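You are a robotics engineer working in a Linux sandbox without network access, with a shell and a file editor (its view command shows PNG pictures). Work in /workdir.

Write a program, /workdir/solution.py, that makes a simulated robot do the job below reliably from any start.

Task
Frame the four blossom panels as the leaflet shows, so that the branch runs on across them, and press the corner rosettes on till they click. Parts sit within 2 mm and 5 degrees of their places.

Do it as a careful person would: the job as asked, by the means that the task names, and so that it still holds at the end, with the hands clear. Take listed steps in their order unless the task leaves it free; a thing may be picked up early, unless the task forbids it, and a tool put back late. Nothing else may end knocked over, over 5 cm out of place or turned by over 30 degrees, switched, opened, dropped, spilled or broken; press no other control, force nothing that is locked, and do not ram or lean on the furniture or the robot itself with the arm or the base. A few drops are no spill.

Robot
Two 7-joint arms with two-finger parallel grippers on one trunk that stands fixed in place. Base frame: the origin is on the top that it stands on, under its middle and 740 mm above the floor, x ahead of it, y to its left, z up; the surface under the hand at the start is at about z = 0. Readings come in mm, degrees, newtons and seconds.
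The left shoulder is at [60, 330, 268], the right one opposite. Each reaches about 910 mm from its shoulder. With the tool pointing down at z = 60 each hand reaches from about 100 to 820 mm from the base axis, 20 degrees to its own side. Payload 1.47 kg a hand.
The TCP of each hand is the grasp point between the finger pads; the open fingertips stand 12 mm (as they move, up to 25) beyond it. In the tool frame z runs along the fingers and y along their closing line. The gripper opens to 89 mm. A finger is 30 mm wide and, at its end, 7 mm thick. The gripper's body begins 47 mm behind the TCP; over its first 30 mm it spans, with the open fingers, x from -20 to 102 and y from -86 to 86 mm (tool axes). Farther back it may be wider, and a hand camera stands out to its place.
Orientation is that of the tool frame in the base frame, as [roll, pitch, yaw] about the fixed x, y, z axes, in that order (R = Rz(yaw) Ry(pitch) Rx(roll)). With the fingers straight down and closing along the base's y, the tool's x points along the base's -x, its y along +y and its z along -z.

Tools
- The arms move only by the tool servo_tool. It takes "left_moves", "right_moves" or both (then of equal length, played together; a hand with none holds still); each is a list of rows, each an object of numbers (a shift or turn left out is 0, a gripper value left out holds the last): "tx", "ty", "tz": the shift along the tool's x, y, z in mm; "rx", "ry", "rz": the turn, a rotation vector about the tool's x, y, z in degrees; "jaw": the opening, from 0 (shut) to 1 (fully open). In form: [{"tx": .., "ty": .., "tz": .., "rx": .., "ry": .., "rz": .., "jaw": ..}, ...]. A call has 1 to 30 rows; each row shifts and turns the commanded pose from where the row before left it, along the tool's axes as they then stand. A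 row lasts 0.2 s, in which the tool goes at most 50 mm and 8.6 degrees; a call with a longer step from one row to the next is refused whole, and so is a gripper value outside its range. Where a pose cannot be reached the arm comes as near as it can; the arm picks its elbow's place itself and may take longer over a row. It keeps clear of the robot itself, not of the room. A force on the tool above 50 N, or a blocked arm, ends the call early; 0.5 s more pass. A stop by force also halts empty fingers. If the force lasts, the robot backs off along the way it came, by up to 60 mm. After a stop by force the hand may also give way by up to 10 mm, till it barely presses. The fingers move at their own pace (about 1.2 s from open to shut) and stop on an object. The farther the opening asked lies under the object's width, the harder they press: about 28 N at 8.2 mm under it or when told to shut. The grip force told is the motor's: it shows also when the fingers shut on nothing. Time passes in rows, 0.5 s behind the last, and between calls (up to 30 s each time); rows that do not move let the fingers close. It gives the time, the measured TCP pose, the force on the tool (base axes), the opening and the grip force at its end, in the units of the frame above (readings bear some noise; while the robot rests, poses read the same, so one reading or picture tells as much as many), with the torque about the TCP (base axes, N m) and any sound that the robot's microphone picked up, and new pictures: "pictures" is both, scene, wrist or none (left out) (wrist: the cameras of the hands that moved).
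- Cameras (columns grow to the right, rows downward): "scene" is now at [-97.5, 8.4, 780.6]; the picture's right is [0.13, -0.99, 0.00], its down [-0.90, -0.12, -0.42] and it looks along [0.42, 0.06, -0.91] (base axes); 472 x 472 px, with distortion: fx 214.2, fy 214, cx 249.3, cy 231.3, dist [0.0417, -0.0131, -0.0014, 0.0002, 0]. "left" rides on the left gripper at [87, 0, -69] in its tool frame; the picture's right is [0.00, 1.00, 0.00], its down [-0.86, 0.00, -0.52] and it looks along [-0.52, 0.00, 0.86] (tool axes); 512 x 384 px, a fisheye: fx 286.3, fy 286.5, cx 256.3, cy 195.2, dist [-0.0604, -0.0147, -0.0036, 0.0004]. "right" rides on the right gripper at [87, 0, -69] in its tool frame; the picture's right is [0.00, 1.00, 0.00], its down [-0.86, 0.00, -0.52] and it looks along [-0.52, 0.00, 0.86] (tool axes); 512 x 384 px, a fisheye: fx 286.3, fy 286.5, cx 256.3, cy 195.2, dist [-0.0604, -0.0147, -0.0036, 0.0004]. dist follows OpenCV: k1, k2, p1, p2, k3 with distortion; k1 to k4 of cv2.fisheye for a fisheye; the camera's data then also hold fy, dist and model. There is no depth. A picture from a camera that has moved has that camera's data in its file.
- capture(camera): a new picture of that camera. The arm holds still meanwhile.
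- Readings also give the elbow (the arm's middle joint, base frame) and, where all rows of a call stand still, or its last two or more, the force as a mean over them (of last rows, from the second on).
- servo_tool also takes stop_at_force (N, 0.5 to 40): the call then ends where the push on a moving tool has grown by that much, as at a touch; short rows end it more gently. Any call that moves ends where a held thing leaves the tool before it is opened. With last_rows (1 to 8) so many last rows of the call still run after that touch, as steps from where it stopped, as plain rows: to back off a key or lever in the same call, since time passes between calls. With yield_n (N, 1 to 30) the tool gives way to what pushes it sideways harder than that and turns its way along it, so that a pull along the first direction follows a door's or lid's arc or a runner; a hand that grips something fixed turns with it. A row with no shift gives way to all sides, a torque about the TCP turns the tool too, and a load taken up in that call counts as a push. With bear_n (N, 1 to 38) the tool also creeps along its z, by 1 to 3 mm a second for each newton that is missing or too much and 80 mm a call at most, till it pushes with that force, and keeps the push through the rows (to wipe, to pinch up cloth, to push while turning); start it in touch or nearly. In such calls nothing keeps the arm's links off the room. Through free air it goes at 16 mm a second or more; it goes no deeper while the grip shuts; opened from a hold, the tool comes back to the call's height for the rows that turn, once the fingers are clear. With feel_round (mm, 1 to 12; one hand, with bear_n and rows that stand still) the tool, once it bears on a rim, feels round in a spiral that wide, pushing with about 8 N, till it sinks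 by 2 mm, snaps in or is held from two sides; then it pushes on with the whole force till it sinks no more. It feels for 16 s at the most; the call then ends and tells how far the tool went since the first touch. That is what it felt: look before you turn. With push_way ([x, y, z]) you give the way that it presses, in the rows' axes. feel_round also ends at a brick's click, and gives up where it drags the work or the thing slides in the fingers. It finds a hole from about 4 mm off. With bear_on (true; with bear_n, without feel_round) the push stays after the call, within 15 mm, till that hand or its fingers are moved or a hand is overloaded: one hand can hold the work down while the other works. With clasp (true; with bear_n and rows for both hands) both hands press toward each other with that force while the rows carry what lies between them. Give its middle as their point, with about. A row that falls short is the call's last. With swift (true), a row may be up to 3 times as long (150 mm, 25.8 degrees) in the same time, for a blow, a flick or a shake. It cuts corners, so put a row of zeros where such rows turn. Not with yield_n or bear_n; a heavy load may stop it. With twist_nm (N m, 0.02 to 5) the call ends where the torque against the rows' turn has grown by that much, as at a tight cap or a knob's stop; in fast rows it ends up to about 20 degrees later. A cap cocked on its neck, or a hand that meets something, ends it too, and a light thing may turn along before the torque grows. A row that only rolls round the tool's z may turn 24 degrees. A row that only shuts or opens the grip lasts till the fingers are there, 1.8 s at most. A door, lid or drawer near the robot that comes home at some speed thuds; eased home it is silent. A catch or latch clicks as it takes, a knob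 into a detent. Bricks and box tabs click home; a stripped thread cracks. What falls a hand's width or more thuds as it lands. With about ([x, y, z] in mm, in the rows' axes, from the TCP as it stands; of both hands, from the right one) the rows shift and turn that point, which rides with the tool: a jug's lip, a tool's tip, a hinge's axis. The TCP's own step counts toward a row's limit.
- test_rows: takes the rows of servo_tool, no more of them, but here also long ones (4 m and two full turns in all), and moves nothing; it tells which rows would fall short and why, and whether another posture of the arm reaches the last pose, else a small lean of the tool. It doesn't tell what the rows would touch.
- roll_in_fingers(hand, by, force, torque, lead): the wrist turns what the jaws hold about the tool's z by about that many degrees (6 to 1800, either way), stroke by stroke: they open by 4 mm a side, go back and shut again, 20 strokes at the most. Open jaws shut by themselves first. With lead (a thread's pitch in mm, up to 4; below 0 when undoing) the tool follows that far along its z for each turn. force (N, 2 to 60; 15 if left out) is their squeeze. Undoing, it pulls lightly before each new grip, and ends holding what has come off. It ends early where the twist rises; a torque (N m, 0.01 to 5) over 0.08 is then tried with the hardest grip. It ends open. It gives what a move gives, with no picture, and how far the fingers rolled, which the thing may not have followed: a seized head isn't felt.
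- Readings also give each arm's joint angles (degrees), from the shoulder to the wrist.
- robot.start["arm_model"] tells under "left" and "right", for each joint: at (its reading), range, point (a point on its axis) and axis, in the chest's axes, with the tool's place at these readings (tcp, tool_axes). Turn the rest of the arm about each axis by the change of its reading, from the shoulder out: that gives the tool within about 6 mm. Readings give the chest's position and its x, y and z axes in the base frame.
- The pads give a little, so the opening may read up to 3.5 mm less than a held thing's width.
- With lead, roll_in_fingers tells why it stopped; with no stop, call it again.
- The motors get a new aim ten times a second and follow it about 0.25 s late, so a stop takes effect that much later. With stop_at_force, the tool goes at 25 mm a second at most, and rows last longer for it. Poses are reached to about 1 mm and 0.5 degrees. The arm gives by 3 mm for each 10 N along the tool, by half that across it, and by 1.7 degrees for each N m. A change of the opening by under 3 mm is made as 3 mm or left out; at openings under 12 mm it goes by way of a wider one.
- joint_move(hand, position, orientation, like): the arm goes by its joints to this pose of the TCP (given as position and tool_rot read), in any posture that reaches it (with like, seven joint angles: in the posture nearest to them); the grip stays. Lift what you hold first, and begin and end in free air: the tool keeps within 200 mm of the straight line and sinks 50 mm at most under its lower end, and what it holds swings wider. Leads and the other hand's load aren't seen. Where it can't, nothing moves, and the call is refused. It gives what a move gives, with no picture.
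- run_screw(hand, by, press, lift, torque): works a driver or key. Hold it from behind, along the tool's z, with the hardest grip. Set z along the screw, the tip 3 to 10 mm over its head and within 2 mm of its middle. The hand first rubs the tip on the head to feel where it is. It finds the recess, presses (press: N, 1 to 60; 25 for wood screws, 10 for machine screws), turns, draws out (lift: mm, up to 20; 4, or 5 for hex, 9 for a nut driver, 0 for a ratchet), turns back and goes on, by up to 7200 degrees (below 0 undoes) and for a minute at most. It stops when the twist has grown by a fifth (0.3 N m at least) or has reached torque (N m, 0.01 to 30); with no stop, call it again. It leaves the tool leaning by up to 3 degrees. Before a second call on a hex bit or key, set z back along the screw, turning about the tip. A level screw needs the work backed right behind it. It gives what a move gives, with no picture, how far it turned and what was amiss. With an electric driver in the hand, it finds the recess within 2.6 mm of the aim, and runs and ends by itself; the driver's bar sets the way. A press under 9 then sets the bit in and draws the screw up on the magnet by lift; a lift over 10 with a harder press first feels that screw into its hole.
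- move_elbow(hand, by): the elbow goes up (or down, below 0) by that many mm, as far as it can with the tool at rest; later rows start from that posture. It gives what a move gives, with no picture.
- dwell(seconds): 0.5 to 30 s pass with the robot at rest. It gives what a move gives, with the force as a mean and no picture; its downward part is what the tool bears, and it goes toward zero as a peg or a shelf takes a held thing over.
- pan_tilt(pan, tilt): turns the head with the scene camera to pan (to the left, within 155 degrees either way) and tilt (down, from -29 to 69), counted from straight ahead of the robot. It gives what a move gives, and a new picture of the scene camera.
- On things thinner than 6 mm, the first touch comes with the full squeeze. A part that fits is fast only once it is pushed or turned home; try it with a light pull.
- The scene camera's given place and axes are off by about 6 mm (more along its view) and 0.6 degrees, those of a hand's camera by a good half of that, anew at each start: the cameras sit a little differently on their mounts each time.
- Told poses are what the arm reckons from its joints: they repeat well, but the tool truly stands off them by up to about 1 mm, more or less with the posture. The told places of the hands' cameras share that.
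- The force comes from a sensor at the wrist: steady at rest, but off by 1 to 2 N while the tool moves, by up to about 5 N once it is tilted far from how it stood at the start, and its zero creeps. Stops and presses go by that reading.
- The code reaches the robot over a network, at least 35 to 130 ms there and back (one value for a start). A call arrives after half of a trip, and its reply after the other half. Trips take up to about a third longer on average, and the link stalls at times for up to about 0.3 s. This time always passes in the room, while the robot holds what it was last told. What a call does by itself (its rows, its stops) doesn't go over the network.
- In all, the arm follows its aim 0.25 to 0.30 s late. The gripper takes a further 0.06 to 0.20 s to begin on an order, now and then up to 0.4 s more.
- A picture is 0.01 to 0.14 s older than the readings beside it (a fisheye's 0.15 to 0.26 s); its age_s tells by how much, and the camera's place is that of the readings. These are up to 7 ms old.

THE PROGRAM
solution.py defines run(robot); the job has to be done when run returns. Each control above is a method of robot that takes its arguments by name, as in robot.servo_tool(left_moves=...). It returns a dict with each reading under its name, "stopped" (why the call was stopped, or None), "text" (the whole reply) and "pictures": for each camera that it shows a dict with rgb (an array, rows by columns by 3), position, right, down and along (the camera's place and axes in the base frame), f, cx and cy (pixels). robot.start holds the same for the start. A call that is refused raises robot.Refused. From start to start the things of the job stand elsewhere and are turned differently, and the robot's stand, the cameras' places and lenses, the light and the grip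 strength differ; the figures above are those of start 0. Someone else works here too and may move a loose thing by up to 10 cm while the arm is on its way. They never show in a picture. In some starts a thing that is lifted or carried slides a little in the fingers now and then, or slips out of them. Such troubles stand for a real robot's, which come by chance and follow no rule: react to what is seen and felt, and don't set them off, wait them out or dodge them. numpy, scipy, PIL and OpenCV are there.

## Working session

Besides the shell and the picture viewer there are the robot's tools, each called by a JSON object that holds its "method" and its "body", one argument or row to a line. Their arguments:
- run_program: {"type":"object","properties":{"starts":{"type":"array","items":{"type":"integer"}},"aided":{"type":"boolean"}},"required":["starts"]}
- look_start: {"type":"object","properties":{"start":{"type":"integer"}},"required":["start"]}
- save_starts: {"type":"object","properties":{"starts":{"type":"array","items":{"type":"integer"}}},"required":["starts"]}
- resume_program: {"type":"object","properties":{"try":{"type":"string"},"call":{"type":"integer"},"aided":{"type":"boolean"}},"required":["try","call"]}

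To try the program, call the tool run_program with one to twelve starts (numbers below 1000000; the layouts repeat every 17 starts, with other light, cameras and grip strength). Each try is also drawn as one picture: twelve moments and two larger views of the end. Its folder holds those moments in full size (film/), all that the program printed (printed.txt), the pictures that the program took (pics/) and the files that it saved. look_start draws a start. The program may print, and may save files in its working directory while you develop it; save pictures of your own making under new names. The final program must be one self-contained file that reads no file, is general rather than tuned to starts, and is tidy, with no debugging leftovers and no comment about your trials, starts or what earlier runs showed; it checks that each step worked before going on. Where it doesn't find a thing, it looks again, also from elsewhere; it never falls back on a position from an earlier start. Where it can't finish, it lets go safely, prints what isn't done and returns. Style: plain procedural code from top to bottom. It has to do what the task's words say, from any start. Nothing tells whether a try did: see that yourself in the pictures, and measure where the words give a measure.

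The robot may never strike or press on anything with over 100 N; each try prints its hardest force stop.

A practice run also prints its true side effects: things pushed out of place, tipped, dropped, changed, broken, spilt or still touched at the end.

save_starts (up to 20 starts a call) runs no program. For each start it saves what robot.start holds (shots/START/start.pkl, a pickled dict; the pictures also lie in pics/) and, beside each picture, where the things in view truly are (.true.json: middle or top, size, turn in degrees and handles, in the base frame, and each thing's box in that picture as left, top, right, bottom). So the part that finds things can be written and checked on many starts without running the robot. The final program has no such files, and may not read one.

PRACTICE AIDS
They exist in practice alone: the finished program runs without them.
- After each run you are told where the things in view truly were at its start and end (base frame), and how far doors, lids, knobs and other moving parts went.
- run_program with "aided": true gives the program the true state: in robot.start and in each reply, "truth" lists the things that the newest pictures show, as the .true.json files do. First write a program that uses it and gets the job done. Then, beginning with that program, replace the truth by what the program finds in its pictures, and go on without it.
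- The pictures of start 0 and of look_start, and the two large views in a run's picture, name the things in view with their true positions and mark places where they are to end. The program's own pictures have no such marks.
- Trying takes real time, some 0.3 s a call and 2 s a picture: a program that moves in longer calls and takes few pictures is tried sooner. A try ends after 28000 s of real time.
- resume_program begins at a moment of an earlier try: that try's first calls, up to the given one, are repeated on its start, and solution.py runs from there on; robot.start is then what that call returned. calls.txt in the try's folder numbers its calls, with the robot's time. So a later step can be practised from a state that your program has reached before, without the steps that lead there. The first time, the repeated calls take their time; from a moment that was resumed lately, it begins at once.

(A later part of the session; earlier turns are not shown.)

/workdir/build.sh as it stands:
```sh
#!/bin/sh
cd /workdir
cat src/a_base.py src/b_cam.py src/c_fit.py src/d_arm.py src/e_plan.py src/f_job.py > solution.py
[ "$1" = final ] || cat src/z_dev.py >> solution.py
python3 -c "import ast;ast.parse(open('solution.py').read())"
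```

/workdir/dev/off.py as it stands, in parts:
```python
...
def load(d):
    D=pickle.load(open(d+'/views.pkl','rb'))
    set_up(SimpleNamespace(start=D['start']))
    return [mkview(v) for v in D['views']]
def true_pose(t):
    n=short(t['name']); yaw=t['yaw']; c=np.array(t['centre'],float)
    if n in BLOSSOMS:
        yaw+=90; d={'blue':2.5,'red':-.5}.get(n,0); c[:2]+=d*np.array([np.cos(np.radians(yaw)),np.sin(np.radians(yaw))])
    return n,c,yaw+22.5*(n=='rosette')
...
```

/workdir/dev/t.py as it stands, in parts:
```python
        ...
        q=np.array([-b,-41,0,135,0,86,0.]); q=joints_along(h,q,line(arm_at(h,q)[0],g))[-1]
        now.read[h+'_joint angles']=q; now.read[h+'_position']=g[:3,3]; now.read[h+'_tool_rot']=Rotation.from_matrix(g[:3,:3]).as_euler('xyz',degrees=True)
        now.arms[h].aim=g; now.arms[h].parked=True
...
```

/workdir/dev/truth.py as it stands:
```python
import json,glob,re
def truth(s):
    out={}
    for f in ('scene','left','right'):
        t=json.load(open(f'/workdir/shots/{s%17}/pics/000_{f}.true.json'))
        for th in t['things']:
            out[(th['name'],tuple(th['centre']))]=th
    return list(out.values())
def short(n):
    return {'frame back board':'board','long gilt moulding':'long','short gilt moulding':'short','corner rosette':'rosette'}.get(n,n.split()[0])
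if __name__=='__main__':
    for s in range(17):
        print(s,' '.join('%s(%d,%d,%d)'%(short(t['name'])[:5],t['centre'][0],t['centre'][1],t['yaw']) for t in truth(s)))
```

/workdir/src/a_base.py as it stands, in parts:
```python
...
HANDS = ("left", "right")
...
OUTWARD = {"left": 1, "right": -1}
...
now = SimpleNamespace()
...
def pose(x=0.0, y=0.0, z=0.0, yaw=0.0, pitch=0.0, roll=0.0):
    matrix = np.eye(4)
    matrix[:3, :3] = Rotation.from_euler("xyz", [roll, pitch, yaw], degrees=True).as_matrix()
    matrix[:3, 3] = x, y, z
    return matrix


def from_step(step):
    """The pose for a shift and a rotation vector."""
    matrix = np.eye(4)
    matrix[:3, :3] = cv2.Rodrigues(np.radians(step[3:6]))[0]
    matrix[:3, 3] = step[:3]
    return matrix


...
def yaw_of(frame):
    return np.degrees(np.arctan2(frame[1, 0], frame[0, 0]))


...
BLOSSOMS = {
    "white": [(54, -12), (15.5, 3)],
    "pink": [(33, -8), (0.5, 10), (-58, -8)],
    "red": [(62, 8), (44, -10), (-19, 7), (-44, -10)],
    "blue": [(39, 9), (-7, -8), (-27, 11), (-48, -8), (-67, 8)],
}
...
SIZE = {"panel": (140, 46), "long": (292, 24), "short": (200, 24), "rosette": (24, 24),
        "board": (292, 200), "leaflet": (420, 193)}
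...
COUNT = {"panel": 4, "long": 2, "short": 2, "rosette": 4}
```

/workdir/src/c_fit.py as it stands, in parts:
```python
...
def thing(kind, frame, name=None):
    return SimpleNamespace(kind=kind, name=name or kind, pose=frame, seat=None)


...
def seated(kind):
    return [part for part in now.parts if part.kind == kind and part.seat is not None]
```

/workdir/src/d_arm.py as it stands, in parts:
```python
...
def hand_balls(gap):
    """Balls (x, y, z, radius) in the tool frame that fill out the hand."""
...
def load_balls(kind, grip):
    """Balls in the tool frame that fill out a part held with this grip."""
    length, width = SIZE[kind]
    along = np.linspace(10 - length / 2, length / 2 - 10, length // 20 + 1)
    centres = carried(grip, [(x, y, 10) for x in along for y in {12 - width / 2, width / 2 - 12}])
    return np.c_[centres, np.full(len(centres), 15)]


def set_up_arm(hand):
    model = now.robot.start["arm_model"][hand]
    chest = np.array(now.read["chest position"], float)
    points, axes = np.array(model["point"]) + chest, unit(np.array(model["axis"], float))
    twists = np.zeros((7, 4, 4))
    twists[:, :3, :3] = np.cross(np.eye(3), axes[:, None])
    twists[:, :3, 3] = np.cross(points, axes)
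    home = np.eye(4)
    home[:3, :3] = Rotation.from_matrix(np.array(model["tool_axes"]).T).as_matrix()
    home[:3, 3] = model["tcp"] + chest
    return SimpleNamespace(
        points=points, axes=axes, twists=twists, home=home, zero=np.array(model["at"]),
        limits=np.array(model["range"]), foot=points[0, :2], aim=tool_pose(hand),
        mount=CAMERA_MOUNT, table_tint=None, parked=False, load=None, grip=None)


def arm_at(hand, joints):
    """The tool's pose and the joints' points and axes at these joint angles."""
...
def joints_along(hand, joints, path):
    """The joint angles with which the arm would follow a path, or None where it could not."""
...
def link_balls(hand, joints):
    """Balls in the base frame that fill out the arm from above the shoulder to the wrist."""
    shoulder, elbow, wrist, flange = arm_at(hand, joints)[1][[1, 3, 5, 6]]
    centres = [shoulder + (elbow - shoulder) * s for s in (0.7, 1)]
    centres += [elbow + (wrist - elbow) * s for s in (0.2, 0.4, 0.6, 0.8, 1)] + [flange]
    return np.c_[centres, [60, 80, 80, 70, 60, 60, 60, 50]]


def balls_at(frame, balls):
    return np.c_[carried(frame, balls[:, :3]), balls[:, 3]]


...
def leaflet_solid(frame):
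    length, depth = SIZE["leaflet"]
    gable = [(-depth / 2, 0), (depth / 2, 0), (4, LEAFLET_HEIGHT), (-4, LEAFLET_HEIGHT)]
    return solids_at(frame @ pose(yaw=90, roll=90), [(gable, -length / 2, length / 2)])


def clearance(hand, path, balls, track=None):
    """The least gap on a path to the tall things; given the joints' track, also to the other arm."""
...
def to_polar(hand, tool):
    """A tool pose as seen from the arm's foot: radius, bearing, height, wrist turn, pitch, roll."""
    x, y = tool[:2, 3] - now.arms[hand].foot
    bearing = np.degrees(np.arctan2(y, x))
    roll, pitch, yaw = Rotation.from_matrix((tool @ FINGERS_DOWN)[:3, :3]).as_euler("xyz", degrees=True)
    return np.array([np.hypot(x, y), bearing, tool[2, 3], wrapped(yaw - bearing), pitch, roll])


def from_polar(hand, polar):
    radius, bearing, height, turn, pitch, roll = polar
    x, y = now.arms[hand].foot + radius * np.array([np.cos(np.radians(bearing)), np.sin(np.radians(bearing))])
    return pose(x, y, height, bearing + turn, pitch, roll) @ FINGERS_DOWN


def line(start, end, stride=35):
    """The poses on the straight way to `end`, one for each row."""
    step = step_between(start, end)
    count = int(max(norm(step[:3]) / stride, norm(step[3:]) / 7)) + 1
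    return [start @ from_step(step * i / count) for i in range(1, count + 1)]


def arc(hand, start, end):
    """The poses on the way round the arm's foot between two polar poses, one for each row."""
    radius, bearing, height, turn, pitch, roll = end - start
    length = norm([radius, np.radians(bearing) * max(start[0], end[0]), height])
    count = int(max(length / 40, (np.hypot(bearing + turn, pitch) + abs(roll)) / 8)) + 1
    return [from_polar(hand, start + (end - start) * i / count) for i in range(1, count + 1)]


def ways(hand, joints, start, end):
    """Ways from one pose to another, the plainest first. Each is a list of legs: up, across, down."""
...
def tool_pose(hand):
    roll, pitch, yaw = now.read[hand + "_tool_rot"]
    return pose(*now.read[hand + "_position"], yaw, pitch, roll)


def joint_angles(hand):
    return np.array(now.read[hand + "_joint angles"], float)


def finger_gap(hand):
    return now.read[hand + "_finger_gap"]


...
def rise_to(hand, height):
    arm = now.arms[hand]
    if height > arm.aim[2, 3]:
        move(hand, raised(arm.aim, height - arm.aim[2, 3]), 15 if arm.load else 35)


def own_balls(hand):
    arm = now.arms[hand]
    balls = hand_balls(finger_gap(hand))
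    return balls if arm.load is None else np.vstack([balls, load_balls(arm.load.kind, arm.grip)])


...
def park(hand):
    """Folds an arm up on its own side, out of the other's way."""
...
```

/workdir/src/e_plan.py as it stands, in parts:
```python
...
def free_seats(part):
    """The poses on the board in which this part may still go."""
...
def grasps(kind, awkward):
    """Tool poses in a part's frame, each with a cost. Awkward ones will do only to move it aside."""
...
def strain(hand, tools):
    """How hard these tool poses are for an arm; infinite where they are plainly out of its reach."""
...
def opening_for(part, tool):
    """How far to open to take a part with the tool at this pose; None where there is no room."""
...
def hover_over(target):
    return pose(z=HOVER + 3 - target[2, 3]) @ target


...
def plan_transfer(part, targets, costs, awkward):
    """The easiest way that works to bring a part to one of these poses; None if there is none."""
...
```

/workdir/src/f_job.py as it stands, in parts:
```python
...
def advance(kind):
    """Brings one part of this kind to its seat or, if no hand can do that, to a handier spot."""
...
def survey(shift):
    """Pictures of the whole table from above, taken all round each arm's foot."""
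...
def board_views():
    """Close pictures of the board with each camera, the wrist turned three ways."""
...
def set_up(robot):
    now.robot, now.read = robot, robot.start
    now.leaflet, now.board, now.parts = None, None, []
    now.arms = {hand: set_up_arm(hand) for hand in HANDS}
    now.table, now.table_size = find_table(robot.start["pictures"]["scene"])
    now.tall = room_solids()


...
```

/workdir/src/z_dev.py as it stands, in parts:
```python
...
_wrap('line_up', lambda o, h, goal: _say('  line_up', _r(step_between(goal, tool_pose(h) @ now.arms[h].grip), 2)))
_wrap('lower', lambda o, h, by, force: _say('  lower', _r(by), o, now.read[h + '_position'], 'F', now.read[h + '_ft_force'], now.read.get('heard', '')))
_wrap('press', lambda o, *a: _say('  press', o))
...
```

```bash
cd /workdir && ./build.sh final && cat > dev/sim.py <<'EOF'
"""kinematic stand-in for planner tests: no vision, no contact"""
from off import *
import copy
def jit(s): return pickle.load(open(f'/workdir/shots/{s%17}/start.pkl','rb'))
class Fake:
    Refused=RuntimeError
    def __init__(s,st): s.start=st; s.q={h:np.array(st[h+'_joint angles'],float) for h in HANDS}; s.gap={h:89. for h in HANDS}; s.t=0; s.aim={}; s.bad=0
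    def reply(s):
        r=dict(stopped=None,text='',clock=s.t,heard='snap'); r['chest position']=s.start['chest position']
        for h in HANDS:
            T=s.aim.get(h,now.arms[h].aim); r[h+'_position']=T[:3,3].copy(); r[h+'_tool_rot']=Rotation.from_matrix(T[:3,:3]).as_euler('xyz',degrees=True)
            r[h+'_joint angles']=s.q[h]; r[h+'_finger_gap']=s.gap[h]; r[h+'_ft_force']=[0,0,0]
        return r
    def servo_tool(s,**k):
        h=[h for h in HANDS if h+'_moves' in k][0]; T=s.aim.get(h,now.arms[h].aim)
        for r in k[h+'_moves']:
            T=T@from_step(np.array([r.get(n,0.) for n in ('tx','ty','tz','rx','ry','rz')])); s.t+=.2
            tr=joints_along(h,s.q[h],[T])
            if tr is None: s.bad+=1
            else: s.q[h]=tr[0]
            if 'jaw' in r: s.gap[h]=r['jaw']*89 if r['jaw']>0 or not s.closing else s.closing
        s.aim[h]=T; s.t+=.5
        return s.reply()
    def test_rows(s,**k): return dict(text='ok')
    def move_elbow(s,hand,by):
        T=s.aim.get(hand,now.arms[hand].aim); q=s.q[hand]
        for i in range(40):
            g=q.copy(); g[2]-=np.clip(g[2],-4,4); tr=joints_along(hand,g,[T])
            if tr is None: break
            q=tr[0]
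        s.q[hand]=q
        return s.reply()
def setup(s,rng=None):
    st=jit(s); R=Fake(st); R.closing=0; set_up(R)
    things=[]
    for t in truth(s):
        n,c,yaw=true_pose(t)
        kind='panel' if n in BLOSSOMS else n
        if kind in ('board','leaflet'): yaw+=90
        things.append(thing(kind,pose(c[0],c[1],0,yaw),n))
    now.board=[t for t in things if t.kind=='board'][0]
    if now.board.pose[:3,1]@now.table[:3,1]<0: now.board.pose=now.board.pose@pose(yaw=180)
    now.leaflet=leaflet_solid([t for t in things if t.kind=='leaflet'][0].pose); now.tall=np.vstack([now.tall,now.leaflet])
    now.parts=[t for t in things if t.kind in COUNT]
    return R
LOG=[]
def patch():
    S.look=lambda h: SimpleNamespace(hand=h,tool=tool_pose(h),gap=finger_gap(h))
    S.fit=lambda *a,**k: 1.0
    S.fit_loose=lambda *a,**k: 1.0
    S.name_panel=lambda *a: 1.0
    S.find_board=S.find_parts=S.calibrate=lambda *a: None
    tk=S.take
    def take(part,plan):
        now.robot.closing=SIZE[part.kind][1]
        a,b=to_polar(plan.hand,part.pose@plan.grasp),to_polar(plan.hand,plan.target@plan.grasp)
        LOG.append((part.name,part.pose[:2,3].round(),plan.hand,plan.gap,a[:5].round(),b[:5].round(),'relay' if plan.target[2,3]<5 else ''))
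        if len(LOG)>25: raise KeyError('loop')
        r=tk(part,plan); now.robot.closing=0; return r
    S.take=take
    S.off_seat=lambda *a:(0,0)
if __name__=='__main__':
    patch()
    for s in map(int,sys.argv[1:]):
        R=setup(s); LOG.clear(); t=time.time(); msg=''
        try:
            for h in HANDS: rise_to(h,330)
            nv=len(survey(0)),len(board_views())
            for kind,count in COUNT.items():
                while len(seated(kind))<count: advance(kind)
        except (Trouble,KeyError) as e: msg='FAIL %r'%e
        print(s,nv,'cpu %.0f sim %.0f bad %d'%(time.time()-t,R.t,R.bad),msg)
        for l in LOG[:8 if 'loop' in msg else 30] + (LOG[-2:] if 'loop' in msg else []):
            if l[-1] or abs(l[4][4])>5 or max(l[4][0],l[5][0])>640: print('    ',*l)
EOF
(python3 dev/sim.py 0 1 2 3 4 5 6 7 8 > /tmp/a.txt 2>&1 &  python3 dev/sim.py 9 10 11 12 13 14 15 16 > /tmp/b.txt 2>&1; wait); cat /tmp/a.txt /tmp/b.txt
```

```text
0 (10, 6) cpu 2 sim 171 bad 0 FAIL Trouble('no panel found that a hand can take')
1 (10, 6) cpu 2 sim 132 bad 0 FAIL Trouble('no panel found that a hand can take')
2 (10, 6) cpu 15 sim 598 bad 0 FAIL KeyError('loop')
     blue [ 351. -191.] right 61 [323.  25.  30. -35.   0.] [331.  34.  30.  26.   0.] relay
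     blue [ 335. -145.] right 61 [331.  34.  30.  26.   0.] [331.  34.  30.  26.   0.] relay
     blue [ 335. -145.] right 61 [331.  34.  30.  26.   0.] [331.  34.  30.  26.   0.] relay
     blue [ 335. -145.] right 61 [331.  34.  30.  26.   0.] [331.  34.  30.  26.   0.] relay
     blue [ 335. -145.] right 61 [331.  34.  30.  26.   0.] [331.  34.  30.  26.   0.] relay
     blue [ 335. -145.] right 61 [331.  34.  30.  26.   0.] [331.  34.  30.  26.   0.] relay
     blue [ 335. -145.] right 61 [331.  34.  30.  26.   0.] [331.  34.  30.  26.   0.] relay
3 (10, 6) cpu 8 sim 175 bad 0 FAIL Trouble('no panel found that a hand can take')
     white [ 477. -487.] right 61 [439. -21.  33.  -0. -15.] [500.  55.  42. -69. -15.] 
4 (10, 6) cpu 4 sim 453 bad 0 FAIL Trouble('no rosette found that a hand can take')
     blue [  91. -541.] right 61 [218. -83.  33. 140. -15.] [296.  39.  42. 140. -15.] 
     pink [ 169. -242.] right 61 [ 147.   43.   34. -129.  -30.] [378.  56.  43. -57. -30.] 
     long [401. 115.] right 39 [589.  49.  39. -48. -15.] [450.  46.  51.  43. -15.] 
     rosette [ 135. -412.] right 39 [ 114.  -45.   31. -118.  -42.] [429. -52.  31.  37. -42.] relay
5 (10, 6) cpu 1 sim 245 bad 0 FAIL Trouble('no long found that a hand can take')
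     white [ 615. -208.] right 61 [568.  12.  30.  -6.   0.] [690.  65.  39. 120.   0.] 
6 (10, 6) cpu 16 sim 574 bad 0 FAIL KeyError('loop')
     red [364.  62.] left 61 [417. -41.  30.   3.   0.] [409. -55.  30. -65.   0.] relay
     red [300.   5.] left 61 [404. -54.  30. -66.   0.] [404. -54.  30. -66.   0.] relay
     red [300.   5.] left 61 [404. -54.  30. -66.   0.] [404. -54.  30. -66.   0.] relay
     red [300.   5.] left 61 [404. -54.  30. -66.   0.] [404. -54.  30. -66.   0.] relay
     red [300.   5.] left 61 [404. -54.  30. -66.   0.] [404. -54.  30. -66.   0.] relay
     red [300.   5.] left 61 [404. -54.  30. -66.   0.] [404. -54.  30. -66.   0.] relay
     red [300.   5.] left 61 [404. -54.  30. -66.   0.] [404. -54.  30. -66.   0.] relay
     red [300.   5.] left 61 [404. -54.  30. -66.   0.] [404. -54.  30. -66.   0.] relay
     red [300.   5.] left 61 [404. -54.  30. -66.   0.] [404. -54.  30. -66.   0.] relay
     red [300.   5.] left 61 [404. -54.  30. -66.   0.] [404. -54.  30. -66.   0.] relay
7 (10, 6) cpu 6 sim 267 bad 0 FAIL Trouble('no long found that a hand can take')
     blue [ 189. -491.] right 61 [214. -54.  34. 130. -30.] [193.  42.  43. 111. -30.] 
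     pink [ 253. -321.] right 61 [241.   4.  30.   6.   0.] [395.  -5.  30.   5.   0.] relay
8 (10, 6) cpu 9 sim 586 bad 0 FAIL KeyError('loop')
     blue [ 299. -266.] left 61 [ 642.  -68.   30. -100.    0.] [419. -64.  39. -24.   0.] 
     pink [109. -14.] right 61 [371.  79.  32. -11.  12.] [480.  86.  32. -87.  12.] relay
     white [ 513. -287.] right 61 [455.   5.  30. -10.   0.] [468.   7.  30. -97.   0.] relay
     white [ 524. -274.] right 61 [468.   7.  30.  83.   0.] [468.   7.  30.  -7.   0.] relay
     white [ 524. -274.] right 61 [468.   7.  30.  -7.   0.] [468.   7.  30.  -7.   0.] relay
     white [ 524. -274.] right 61 [468.   7.  30.  -7.   0.] [468.   7.  30.  -7.   0.] relay
     white [ 524. -274.] right 61 [468.   7.  30.  -7.   0.] [468.   7.  30.  -7.   0.] relay
     white [ 524. -274.] right 61 [468.   7.  30.  -7.   0.] [468.   7.  30.  -7.   0.] relay
9 (9, 6) cpu 2 sim 144 bad 0 FAIL Trouble('no panel found that a hand can take')
10 (7, 6) cpu 17 sim 580 bad 0 FAIL KeyError('loop')
     white [ 203. -307.] right 61 [ 151.   10.   33. -162.  -15.] [640.  59.  42. 161. -15.] 
     blue [239. 324.] right 61 [678.  75.  30.  -3.   0.] [422.  58.  30. -73.   0.] relay
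     blue [285.  26.] right 61 [422.  58.  30. -73.   0.] [422.  58.  30. -73.   0.] relay
     blue [285.  26.] right 61 [422.  58.  30. -73.   0.] [422.  58.  30. -73.   0.] relay
     blue [285.  26.] right 61 [422.  58.  30. -73.   0.] [422.  58.  30. -73.   0.] relay
     blue [285.  26.] right 61 [422.  58.  30. -73.   0.] [422.  58.  30. -73.   0.] relay
     blue [285.  26.] right 61 [422.  58.  30. -73.   0.] [422.  58.  30. -73.   0.] relay
     blue [285.  26.] right 61 [422.  58.  30. -73.   0.] [422.  58.  30. -73.   0.] relay
     blue [285.  26.] right 61 [422.  58.  30. -73.   0.] [422.  58.  30. -73.   0.] relay
11 (10, 6) cpu 2 sim 145 bad 0 FAIL Trouble('no panel found that a hand can take')
     pink [ 100. -189.] left 61 [517. -83.  34. -82. -30.] [451. -58.  43. 145. -30.] 
12 (10, 6) cpu 43 sim 128 bad 0 FAIL Trouble('no panel found that a hand can take')
13 (10, 6) cpu 1 sim 100 bad 0 FAIL Trouble('no panel found that a hand can take')
14 (7, 6) cpu 2 sim 359 bad 0 FAIL Trouble('no way to press there')
     short [700. 376.] left 39 [645.   3.  36. -60.   0.] [423.  -5.  48. -59.   0.] 
     short [761. 499.] left 39 [721.  13.  39. -86. -15.] [228. -40.  51. 156. -15.] 
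15 (10, 6) cpu 1 sim 116 bad 0 FAIL Trouble("no way to the panel's seat")
16 (10, 6) cpu 4 sim 237 bad 0 FAIL Trouble('no long found that a hand can take')
     blue [ 249. -410.] left 61 [752. -76.  34.  -0. -30.] [440. -65.  43.  53. -30.] 
```

```bash
cd /workdir && cat > dev/t2.py <<'EOF'
from sim import *
patch()
R=setup(int(sys.argv[1]))
for h in HANDS: rise_to(h,330)
survey(0); board_views()
try:
    for kind,count in COUNT.items():
        while len(seated(kind))<count: advance(kind)
except Trouble as e: print(e)
print(LOG)
for h in HANDS:
    a=now.arms[h]; print(h,a.parked,to_polar(h,a.aim),joint_angles(h),clearance(h,[a.aim],own_balls(h)),clearance(h,[a.aim],own_balls(h),[joint_angles(h)]), np.linalg.det(a.aim), a.aim@a.aim.T if 0 else '')
    g=from_polar(h,[270,OUTWARD[h]*70,330,0,0,0])
    for legs,_ in zip(ways(h,joint_angles(h),a.aim,g),range(3)):
        p=sum(legs,[]); tr=joints_along(h,joint_angles(h),p); print('  ',len(p),clearance(h,p,own_balls(h)),tr and clearance(h,p,own_balls(h),tr))
EOF
python3 dev/t2.py 13; python3 dev/t2.py 1
```

```text
no panel found that a hand can take
[('white', array([ 348., -322.]), 'right', 61, array([288.,   2.,  30., -63.,   0.]), array([467.,  62.,  39.,  17.,   0.]), '')]
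left True [270.  70. 330.  -0.   0.  -0.] [-69.79 -41.11   0.   135.12  -0.1   85.99   0.11] 150.59915145411424 66.79978975579371 1.0 
   1 150.59915145411424 66.79978975579371
   9 92.55061581490486 66.79782109976975
   9 92.55061581490463 66.7978210998117
right False [466.6   62.46 101.36  16.54   0.    -0.  ] [ 62.4    9.83   0.   127.58  -0.02  42.59 -16.52] 48.725192387010054 48.725192387010054 0.9999999999999998 
   34 42.904878048774265 38.91231235639955
   36 42.904878048774265 38.52146848147106
   35 48.725192387010054 38.640210008671374
no panel found that a hand can take
[('pink', array([237., -82.]), 'left', 61, array([448., -67.,  30., -84.,   0.]), array([299., -37.,  39., -53.,   0.]), ''), ('white', array([ 441., -141.]), 'left', 61, array([606., -51.,  30.,  44.,   0.]), array([252., -45.,  39., -45.,   0.]), '')]
left False [252.44 -45.45 101.36 -44.55   0.    -0.  ] [ 37.72 -33.47   9.22 169.37   7.31  43.99 -49.85] 96.4053406120351 10.998719887168036 1.0 
   27 62.99999999999005 34.368150286391085
   34 42.904878048774265 34.368150286391085
   37 42.904878048774265 34.368150286391085
right True [270. -70. 330.  -0.   0.  -0.] [-81.41 -41.74   7.65 135.15   5.12  86.36  -6.03] 54.61065651707327 54.61065651707327 1.0000000000000002 
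   1 54.610656517072925 54.610656517072925
   9 -67.54938418509505 -67.54938418509505
   9 -67.54938418509494 -67.54938418509494
```

```bash
cd /workdir && cat >> dev/t2.py <<'EOF'
rh=S.rehearse
def r2(h,p,g,gap,t):
    o=rh(h,p,g,gap,t); print(h,p.name,to_polar(h,p.pose@g)[:5].round(),to_polar(h,t@g)[:5].round(),o); return o
S.rehearse=r2
p=[p for p in now.parts if p.kind==kind and p.seat is None][0]
plan_transfer(p,now.board.pose@np.array(free_seats(p)),0,False)
print(p.pose,[opening_for(p,p.pose@g) for g,c in grasps(kind,False)])
EOF
python3 dev/t2.py 13 | tail -n +11 | head -30
```

```text
right pink [ 377.   76.   30. -142.    0.] [488.  55.  39.  24.   0.] put
left pink [307. -73.  30.   7.   0.] [378. -43.  39. 122.   0.] put
right pink [ 385.   77.   30. -143.    0.] [479.  55.  39.  24.   0.] put
right pink [377.  76.  30.  38.   0.] [ 488.   55.   39. -156.    0.] put
right pink [ 367.   75.   30. -141.    0.] [499.  56.  39.  23.   0.] put
left pink [319. -73.  30.   7.   0.] [372. -41.  39. 120.   0.] put
left pink [298. -73.  30.   7.   0.] [384. -44.  39. 123.   0.] put
right pink [369.  75.  30.  39.   0.] [ 497.   56.   39. -157.    0.] put
right pink [386.  77.  30.  37.   0.] [ 477.   55.   39. -156.    0.] take
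right pink [ 382.   77.   33. -143.  -15.] [482.  55.  42.  24. -15.] take
right pink [ 390.   78.   33. -144.  -15.] [473.  55.  42.  24. -15.] take
right pink [ 372.   76.   33. -142.  -15.] [493.  56.  42.  23. -15.] put
right pink [372.  76.  33.  38. -15.] [ 493.   56.   42. -157.  -15.] put
right pink [382.  77.  33.  37. -15.] [ 482.   55.   42. -156.  -15.] put
left pink [301. -73.  33.   7. -15.] [382. -44.  42. 123. -15.] take
right pink [364.  75.  33.  39. -15.] [ 503.   56.   42. -157.  -15.] put
left pink [313. -73.  33.   7. -15.] [375. -42.  42. 121. -15.] put
left pink [292. -73.  33.   7. -15.] [387. -45.  42. 124. -15.] take
right pink [ 386.   77.   34. -143.  -30.] [477.  55.  43.  24. -30.] take
right pink [ 394.   78.   34. -144.  -30.] [468.  54.  43.  25. -30.] put
right pink [ 377.   76.   34. -142.  -30.] [488.  55.  43.  24. -30.] take
right pink [368.  75.  34.  39. -30.] [ 499.   56.   43. -157.  -30.] put
right pink [377.  76.  34.  38. -30.] [ 488.   55.   43. -156.  -30.] put
right pink [360.  74.  34.  40. -30.] [ 508.   56.   43. -157.  -30.] put
[[  0.41   0.91   0.   150.  ]
 [ -0.91   0.41  -0.    36.  ]
 [ -0.     0.     1.     0.  ]
 [  0.     0.     0.     1.  ]] [61, 61, 61, 61, 61, 61, 61, 61, 61, 61, 61, 61, 61, 61, 61, 61, 61, 61]
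```

```bash
cd /workdir && sed -i "/if kind in ('board','leaflet'): yaw+=90/d" dev/sim.py && cat > dev/all.sh <<'EOF'
(python3 dev/sim.py 0 1 2 3 4 5 6 7 8 > /tmp/a.txt 2>&1 &  python3 dev/sim.py 9 10 11 12 13 14 15 16 > /tmp/b.txt 2>&1; wait); cat /tmp/a.txt /tmp/b.txt
EOF
sh dev/all.sh
```

```text
0 (10, 6) cpu 2 sim 420 bad 0 
     rosette [ 270. -314.] left 39 [677. -72.  27. -10.   0.] [484. -54.  59. -17.   0.] 
     rosette [  63. -172.] left 39 [502. -90.  30. -77. -15.] [169. -42.  62. 152. -15.] 
1 (10, 6) cpu 2 sim 406 bad 0 
     rosette [ 219. -339.] left 39 [688. -77.  27.  14.   0.] [476. -41.  59.  19.   0.] 
     rosette [124.  34.] right 39 [369.  80.  30.  52. -15.] [640.  73.  62.  -6. -15.] 
     rosette [ 572. -201.] right 39 [528.  14.  27. -17.   0.] [711.  60.  59.   8.   0.] 
2 (10, 6) cpu 17 sim 402 bad 0 FAIL Trouble('no rosette found that a hand can take')
     red [ 559. -193.] right 61 [513.  16.  33. -31. -15.] [493.  59.  42.  57. -15.] 
     rosette [ 139. -256.] right 39 [ 109.   44.   31. -122.  -30.] [607.  44.  63.  50. -30.] 
     rosette [ 360. -281.] right 39 [303.   9.  31.  62. -30.] [682.  58.  63.  81. -30.] 
3 (10, 6) cpu 2 sim 438 bad 0 
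     red [ 425. -218.] left 61 [659. -56.  30.  53.   0.] [462. -49.  39. -55.   0.] 
     rosette [ 282. -312.] left 39 [679. -71.  30. -11. -15.] [512. -34.  62.  -2. -15.] 
4 (10, 6) cpu 3 sim 426 bad 0 
     blue [  91. -541.] right 61 [218. -83.  33. 140. -15.] [ 427.   42.   42. -133.  -15.] 
     pink [ 169. -242.] right 61 [ 147.   43.   34. -129.  -30.] [332.  54.  43.  35. -30.] 
     rosette [ 135. -412.] right 39 [112. -48.  31. 111. -30.] [512.  45.  63.  21. -30.] 
     rosette [ 337. -466.] right 39 [308. -26.  31. -87. -30.] [382.  76.  63.  81. -30.] 
5 (10, 6) cpu 3 sim 430 bad 0 
     white [ 615. -208.] right 61 [568.  12.  30.  -6.   0.] [669.  54.  39.  41.   0.] 
     short [397. 469.] left 39 [366.  22.  39. -22. -15.] [221. -39.  51. 134. -15.] 
     rosette [ 203. -300.] left 39 [646. -77.  30. -34. -15.] [491. -25.  62.   7. -15.] 
6 (10, 6) cpu 135 sim 593 bad 0 FAIL KeyError('loop')
     pink [ 562. -208.] right 61 [517.  14.  30. -93.   0.] [651.  62.  39.  26.   0.] 
     long [267. 455.] left 39 [284.  25.  36. -29.   0.] [350.  22.  36. -22.   0.] relay
     long [335. 460.] left 39 [350.  22.  36. -22.   0.] [350.  22.  36. -22.   0.] relay
     long [335. 460.] left 39 [350.  22.  36. -22.   0.] [350.  22.  36. -22.   0.] relay
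     long [335. 460.] left 39 [350.  22.  36. -22.   0.] [350.  22.  36. -22.   0.] relay
     long [335. 460.] left 39 [350.  22.  36. -22.   0.] [350.  22.  36. -22.   0.] relay
     long [335. 460.] left 39 [350.  22.  36. -22.   0.] [350.  22.  36. -22.   0.] relay
7 (10, 6) cpu 6 sim 172 bad 0 FAIL Trouble('no panel found that a hand can take')
     blue [ 189. -491.] right 61 [211. -53.  33. 129. -15.] [ 317.   34.   42. -151.  -15.] 
     pink [ 253. -321.] right 61 [198.   3.  32.   7.  12.] [352.  -5.  32.   6.  12.] relay
8 (10, 6) cpu 3 sim 469 bad 0 
     blue [ 299. -266.] left 61 [ 642.  -68.   30. -100.    0.] [544. -59.  39.  61.   0.] 
     pink [109. -14.] right 61 [371.  79.  32. -11.  12.] [375.  72.  32.  18.  12.] relay
     rosette [ 233. -416.] right 39 [ 194.  -26.   30. -149.  -15.] [402.  23.  62. -43. -15.] 
9 (9, 6) cpu 5 sim 413 bad 0 FAIL Trouble('no way to press there')
     white [551. -98.] left 61 [651. -41.  30.  70.   0.] [277.   7.  39.  -6.   0.] 
     long [312. 515.] left 39 [344.  33.  40. -32. -30.] [188.  -7.  52.  98. -30.] 
     rosette [ 89. -96.] left 39 [ 427.  -86.   30. -102.  -15.] [ 200.   22.   62. -133.  -15.] 
10 (7, 6) cpu 5 sim 378 bad 0 FAIL Trouble('no way to press there')
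     white [ 203. -307.] right 61 [ 151.   10.   33. -162.  -15.] [701.  49.  42.  81. -15.] 
     blue [239. 324.] right 61 [678.  75.  30.  -3.   0.] [519.  52.  39.  78.   0.] 
     short [726. 483.] left 39 [690.  13.  36. -40.   0.] [509. -12.  48. -38.   0.] 
     rosette [195. 193.] right 39 [540.  76.  30.  -4. -15.] [734.  42.  62.  21. -15.] 
11 (10, 6) cpu 6 sim 303 bad 0 FAIL Trouble('no short found that a hand can take')
     pink [ 100. -189.] left 61 [519. -84.  34. -81. -30.] [421. -52.  43.  49. -30.] 
     blue [ 197. -328.] right 61 [ 152.    3.   33. -159.  -15.] [347.  36.  42. 141. -15.] 
     short [343. 260.] left 39 [341. -12.  39.  12.  12.] [410. -10.  39.  10.  12.] relay
12 (10, 6) cpu 2 sim 415 bad 0 
     long [395. 365.] left 39 [374.   6.  40.  -1. -30.] [217. -54.  52. -94. -30.] 
     rosette [ 287. -289.] left 39 [659. -70.  27. -16.   0.] [286. -17.  59. -18.   0.] 
13 (10, 6) cpu 114 sim 584 bad 0 FAIL KeyError('loop')
     long [319. 269.] right 39 [679.  62.  39. -59.  12.] [341.  35.  39. -35.  12.] relay
     long [280. 470.] left 39 [308.  29.  36. -17.   0.] [378.  37.  36.  -7.   0.] relay
     long [320. 530.] left 39 [378.  37.  36.  -7.   0.] [378.  37.  36.  -7.   0.] relay
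     long [320. 530.] left 39 [378.  37.  36.  -7.   0.] [378.  37.  36.  -7.   0.] relay
     long [320. 530.] left 39 [378.  37.  36.  -7.   0.] [378.  37.  36.  -7.   0.] relay
14 (7, 6) cpu 5 sim 399 bad 0 FAIL Trouble('no way to press there')
     short [700. 376.] left 39 [645.   3.  36. -60.   0.] [417. -30.  48.  56.   0.] 
     short [761. 499.] left 39 [721.  13.  39. -86. -15.] [ 239.    8.   51. -162.  -15.] 
     rosette [  45. -125.] right 39 [ 206.   94.   30. -147.  -15.] [672.  76.  62.  17. -15.] 
15 (10, 6) cpu 2 sim 413 bad 0 
     rosette [129. -18.] right 39 [318.  77.  31.  41. -30.] [585.  52.  63.  20. -30.] 
     rosette [ 232. -442.] right 39 [206. -33.  30. 117. -15.] [275.  42.  62.  76. -15.] 
16 (10, 6) cpu 3 sim 453 bad 0 
     blue [ 249. -410.] left 61 [752. -76.  34.  -0. -30.] [458. -48.  43. 126. -30.] 
     white [ 482. -297.] left 61 [748. -57.  33.  61. -15.] [304. -65.  42. -37. -15.] 
     red [ 616. -153.] left 61 [686. -43.  34.  32. -30.] [620. -52.  34. -38. -30.] relay
```

```bash
cd /workdir && cat > dev/t2.py <<'EOF'
from sim import *
patch()
# seat accessibility per layout: for each seat position, the number of (hand,grasp) feasible and the best clearance
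names=['wall','wall','wall','post','post','col','Lfoot','Lbase','Rfoot','Rbase','leaflet']
def seed(h,T):
    p=to_polar(h,T); g=from_polar(h,[400,p[1],330,0,0,0])
    q=np.array([-OUTWARD[h]*p[1],-20,0,115,0,86,0.]); q=joints_along(h,q,line(arm_at(h,q)[0],g))
    if q is None: return None
    a=to_polar(h,g); m=p.copy(); m[2]=330; m2=np.r_[400,p[1],330,p[3],0,0]
    t=joints_along(h,q[-1],arc(h,a,m2)+arc(h,m2,p)); return t and t[-1]
for s in range(17):
    R=setup(s); now.read=R.reply()
    for h in HANDS: rise_to(h,330)
    for h in HANDS: park(h)
    out=[]
    for kind in COUNT:
        seats={}
        for p in now.parts:
            if p.kind==kind:
                for st in free_seats(p): seats.setdefault(tuple(st[:2,3].round()),{})[round(yaw_of(st))]=st
        for k,sts in seats.items():
            best=[]
            for st in sts.values():
                for g,c in grasps(kind,False):
                    for h in HANDS:
                        T=now.board.pose@st@g
                        if not np.isfinite(strain(h,T)): continue
                        balls=np.vstack([hand_balls(SIZE[kind][1]+15),load_balls(kind,inv(g))])
                        O=hover_over(now.board.pose@st)@g
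                        cl=clearance(h,[T,O],balls)
                        if cl<-15: continue
                        q=seed(h,T)
                        if q is None: continue
                        c2=clearance(h,[T],balls,[q]); B=np.vstack([balls_at(T,balls),balls_at(O,balls),link_balls(h,q)])
                        D=(np.tensordot(B[:,:3],now.tall[...,:3],(-1,-1))+now.tall[...,3]).max(-1)-B[:,3:]
                        i,j=np.unravel_index(D.argmin(),D.shape)
                        best.append((round(min(cl,c2)),h[0],round(c,1),names[j],B[i,2:].round().tolist(),to_polar(h,T)[[0,3,4]].round().tolist()))
            good=[b for b in best if b[0]>=8]
            if not [b for b in good if b[2]<1]: out.append('   %s %s at %s: ok %d, best %s'%(kind,k,(now.board.pose@st)[:2,3].round(),len(good),max(best,key=lambda b:min(b[0],12)-b[2]) if best else None))
    print(s); print('\n'.join(out)) if out else 0
EOF
python3 dev/t2.py | sed 's/np.float64//g'
```

```text
0
1
2
3
4
5
6
7
   short ((-135.0), (0.0)) at [116. -53.]: ok 0, best (6, 'l', 3.0, 'post', [65.0, 17.0], [391.0, 145.0, -30.0])
8
9
   rosette ((-134.0), (-88.0)) at [246. 404.]: ok 48, best (30, 'r', 2.5, 'Lbase', [287.0, 60.0], [757.0, 38.0, -15.0])
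10
11
12
13
14
15
16
```

```bash
cd /workdir && cat > dev/t3.py <<'EOF'
from sim import *
patch()
names=['wall','wall','wall','post','post','col','Lfoot','Lbase','Rfoot','Rbase','leaflet']
R=setup(int(sys.argv[1]))
for h in HANDS: rise_to(h,330)
survey(0); board_views()
def why(h,path,balls,track=None):
    B=np.vstack([balls_at(t,balls) for t in path]+([link_balls(h,q) for q in track] if track else []))
    D=(np.tensordot(B[:,:3],now.tall[...,:3],(-1,-1))+now.tall[...,3]).max(-1)-B[:,3:]
    i,j=np.unravel_index(D.argmin(),D.shape); return '%s %.0f r%.0f z%.0f'%(names[j],D.min(),B[i,3],B[i,2])
W=[]
fw=S.find_way
def fw2(h,q,a,b,balls):
    o=fw(h,q,a,b,balls)
    if o is None:
        m='%s %s->%s ends %s |'%(h,to_polar(h,a)[:5].round(),to_polar(h,b)[:5].round(),why(h,[a,b],balls))
        for n,legs in enumerate(ways(h,q,a,b)):
            if n not in (0,1,13,26,27,30): continue
            p=sum(legs,[]); tr=joints_along(h,q,p); m+=' [%d %s %s]'%(n,why(h,p,balls,tr),tr and round(clearance(h,p,balls,tr)))
        W.append(m)
    return o
S.find_way=fw2
S.plan_relay=lambda p: None
try:
    for kind,count in COUNT.items():
        while len(seated(kind))<count: W.clear(); advance(kind)
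except Trouble as e: print(e)
print(kind,[p.pose[:2,3].round() for p in now.parts if p.kind==kind and p.seat is None],len(W)); print('\n'.join(W[:int(sys.argv[2])]))
EOF
for s in 2 6 9 10 11 13 14; do echo == $s; python3 dev/t3.py $s 3; done
```

```text
== 2
no rosette found that a hand can take
rosette [array([ 526., -298.])] 54
right [682.  58. 111.  62.   0.]->[467.   4.  82.  16.   0.] ends leaflet 115 r20 z142 | [0 leaflet -27 r27 z183 None] [1 leaflet 38 r27 z183 None] [13 leaflet -0 r27 z272 None] [26 leaflet 91 r7 z363 None] [27 leaflet 115 r20 z291 None] [30 leaflet 115 r20 z291 None]
right [682.  58. 111.  62.   0.]->[467.   4.  82. -29.   0.] ends leaflet 116 r20 z142 | [0 leaflet -44 r27 z183 None] [1 leaflet 45 r27 z183 None] [13 leaflet -20 r27 z272 None] [26 leaflet 91 r7 z363 None] [27 leaflet 116 r20 z179 None] [30 leaflet 116 r20 z179 None]
right [682.  58. 111.  62.   0.]->[467.   4.  82.  61.   0.] ends leaflet 71 r27 z154 | [0 leaflet -14 r20 z171 None] [1 leaflet 43 r27 z183 None] [13 leaflet 15 r20 z260 None] [26 leaflet 71 r27 z191 None] [27 leaflet 71 r27 z191 None] [30 leaflet 71 r27 z191 None]
== 6
no long found that a hand can take
long [array([255., 402.]), array([267., 455.])] 222
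right [651.  62. 101.  26.  -0.]->[270. -70. 330.   0.   0.] ends wall -5 r27 z402 | [0 wall -6 r27 z402 None] [1 wall -5 r27 z402 None] [13 wall -6 r27 z402 None] [26 wall -6 r27 z452 None] [27 wall -5 r27 z452 None] [30 wall -5 r27 z452 None]
right [651.  62. 101.  26.  -0.]->[260. -40. 330.   0.   0.] ends wall 108 r27 z402 | [0 wall 108 r27 z402 None] [1 wall 108 r27 z402 None] [13 wall 108 r27 z402 None] [26 wall 108 r27 z452 None] [27 wall 108 r27 z452 None] [30 wall 108 r27 z452 None]
right [651.  62. 101.  26.  -0.]->[260. -15. 330.   0.   0.] ends Rbase 148 r56 z455 | [0 leaflet 122 r27 z402 None] [1 Rbase 148 r56 z455 None] [13 leaflet 122 r27 z402 None] [26 Rbase 148 r56 z505 None] [27 Rbase 148 r56 z505 None] [30 Rbase 148 r56 z505 None]
== 9
no way to press there
rosette [array([246., 404.])] 55
left [427. -86.  82. -12.   0.]->[200.  22.  85.   2.   0.] ends post 25 r40 z167 | [0 post 21 r20 z145 None] [1 post 22 r40 z170 None] [13 post 46 r17 z136 None] [26 post 46 r17 z134 None] [27 post 46 r17 z134 None] [30 post 46 r17 z134 None]
left [427. -86.  82.  33.   0.]->[200.  22.  85.   2.   0.] ends post 19 r40 z167 | [0 post 22 r40 z170 None] [1 post 22 r40 z170 None] [13 post 35 r17 z136 None] [26 post 35 r17 z134 None] [27 post 35 r17 z134 None] [30 post 35 r17 z134 None]
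left [427. -86.  82. -57.   0.]->[200.  22.  85.   2.   0.] ends post 14 r20 z142 | [0 post 17 r20 z145 None] [1 post 17 r20 z145 None] [13 post 30 r17 z136 None] [26 post 30 r17 z134 None] [27 post 30 r17 z134 None] [30 post 30 r17 z134 None]
== 10
no way to press there
rosette [array([608., 159.]), array([139.,  72.])] 96
right [507.  63. 111.  -0.   0.]->[270. -70. 330.   0.   0.] ends wall -74 r27 z402 | [0 wall -164 r27 z402 -164] [1 wall -171 r27 z402 -171] [13 wall -164 r27 z402 -164] [26 wall -164 r27 z452 -164] [27 wall -171 r27 z452 -171] [30 wall -124 r27 z452 -124]
right [507.  63. 111.  -0.   0.]->[260. -40. 330.   0.   0.] ends wall -96 r27 z402 | [0 wall -110 r27 z402 -110] [1 wall -115 r27 z402 -115] [13 wall -110 r27 z402 -110] [26 wall -110 r27 z452 -110] [27 wall -115 r27 z452 -115] [30 wall -97 r27 z452 -97]
right [507.  63. 111.  -0.   0.]->[260. -15. 330.   0.   0.] ends wall -51 r27 z402 | [0 wall -51 r27 z402 -51] [1 wall -51 r27 z402 -51] [13 wall -51 r27 z402 -51] [26 wall -51 r27 z452 -51] [27 wall -51 r27 z452 -51] [30 wall -51 r27 z452 -51]
== 11
no short found that a hand can take
short [array([343., 260.]), array([139., 351.])] 18
left [270.  70. 330.   0.   0.]->[299. -14.  91.  14.   0.] ends leaflet 85 r27 z163 | [0 col -59 r80 z261 -59] [1 col -58 r80 z313 -58] [13 col -59 r80 z261 -59] [26 col -56 r80 z239 -56] [27 col -60 r80 z292 -60] [30 col -58 r80 z250 -58]
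right [270. -70. 330.  -0.   0.]->[658.  64.  91. -64.   0.] ends leaflet 85 r27 z163 | [0 wall 41 r27 z402 None] [1 leaflet 71 r7 z313 None] [13 wall 41 r27 z402 None] [26 wall 41 r27 z452 None] [27 leaflet 85 r27 z163 None] [30 leaflet 85 r27 z163 None]
right [270. -70. 330.  -0.   0.]->[651.  65.  91. 115.   0.] ends Lbase 111 r27 z163 | [0 leaflet 41 r7 z313 None] [1 leaflet 76 r7 z313 None] [13 leaflet 41 r7 z313 None] [26 wall 88 r20 z440 None] [27 leaflet 93 r7 z363 None] [30 Lbase 111 r27 z452 None]
== 13
no long found that a hand can take
long [array([280., 470.]), array([319., 269.])] 322
right [586.  56. 101. -67.   0.]->[270. -70. 330.   0.   0.] ends leaflet 65 r27 z173 | [0 col -5 r80 z407 -5] [1 col -5 r80 z407 -5] [13 col -5 r80 z407 -5] [26 col -5 r80 z408 -5] [27 col -5 r80 z408 -5] [30 col -5 r80 z408 -5]
right [586.  56. 101. -67.   0.]->[260. -40. 330.   0.   0.] ends leaflet 65 r27 z173 | [0 col -5 r80 z407 -5] [1 col -5 r80 z407 -5] [13 col -5 r80 z407 -5] [26 col -5 r80 z408 -5] [27 col -5 r80 z408 -5] [30 col -5 r80 z408 -5]
right [586.  56. 101. -67.   0.]->[260. -15. 330.   0.   0.] ends leaflet 65 r27 z173 | [0 col -5 r80 z407 -5] [1 col -5 r80 z407 -5] [13 col -5 r80 z407 -5] [26 col -5 r80 z408 -5] [27 col -5 r80 z408 -5] [30 col -5 r80 z408 -5]
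== 14
no way to press there
rosette [array([219., 324.]), array([ 76., -53.])] 34
left [467. -21. 111. -20.   0.]->[455. -92.  82.  -6.   0.] ends Rbase 42 r27 z154 | [0 col -68 r60 z348 -68] [1 col -67 r60 z347 -67] [13 col -68 r60 z399 -68] [26 col -68 r60 z533 -68] [27 col -72 r60 z530 -72] [30 col -77 r60 z526 -77]
left [467. -21. 111. -20.   0.]->[455. -92.  82.  39.   0.] ends post 43 r56 z207 | [0 col -68 r60 z335 -68] [1 col -66 r60 z344 -66] [13 col -71 r60 z392 -71] [26 col -77 r60 z526 -77] [27 post 43 r56 z207 None] [30 post 43 r56 z207 None]
left [467. -21. 111. -20.   0.]->[455. -92.  82. -51.   0.] ends post 37 r20 z142 | [0 col -70 r60 z352 -70] [1 col -69 r60 z351 -69] [13 col -69 r60 z391 -69] [26 col -66 r60 z382 -66] [27 col -65 r60 z348 -65] [30 col -65 r60 z347 -65]
```

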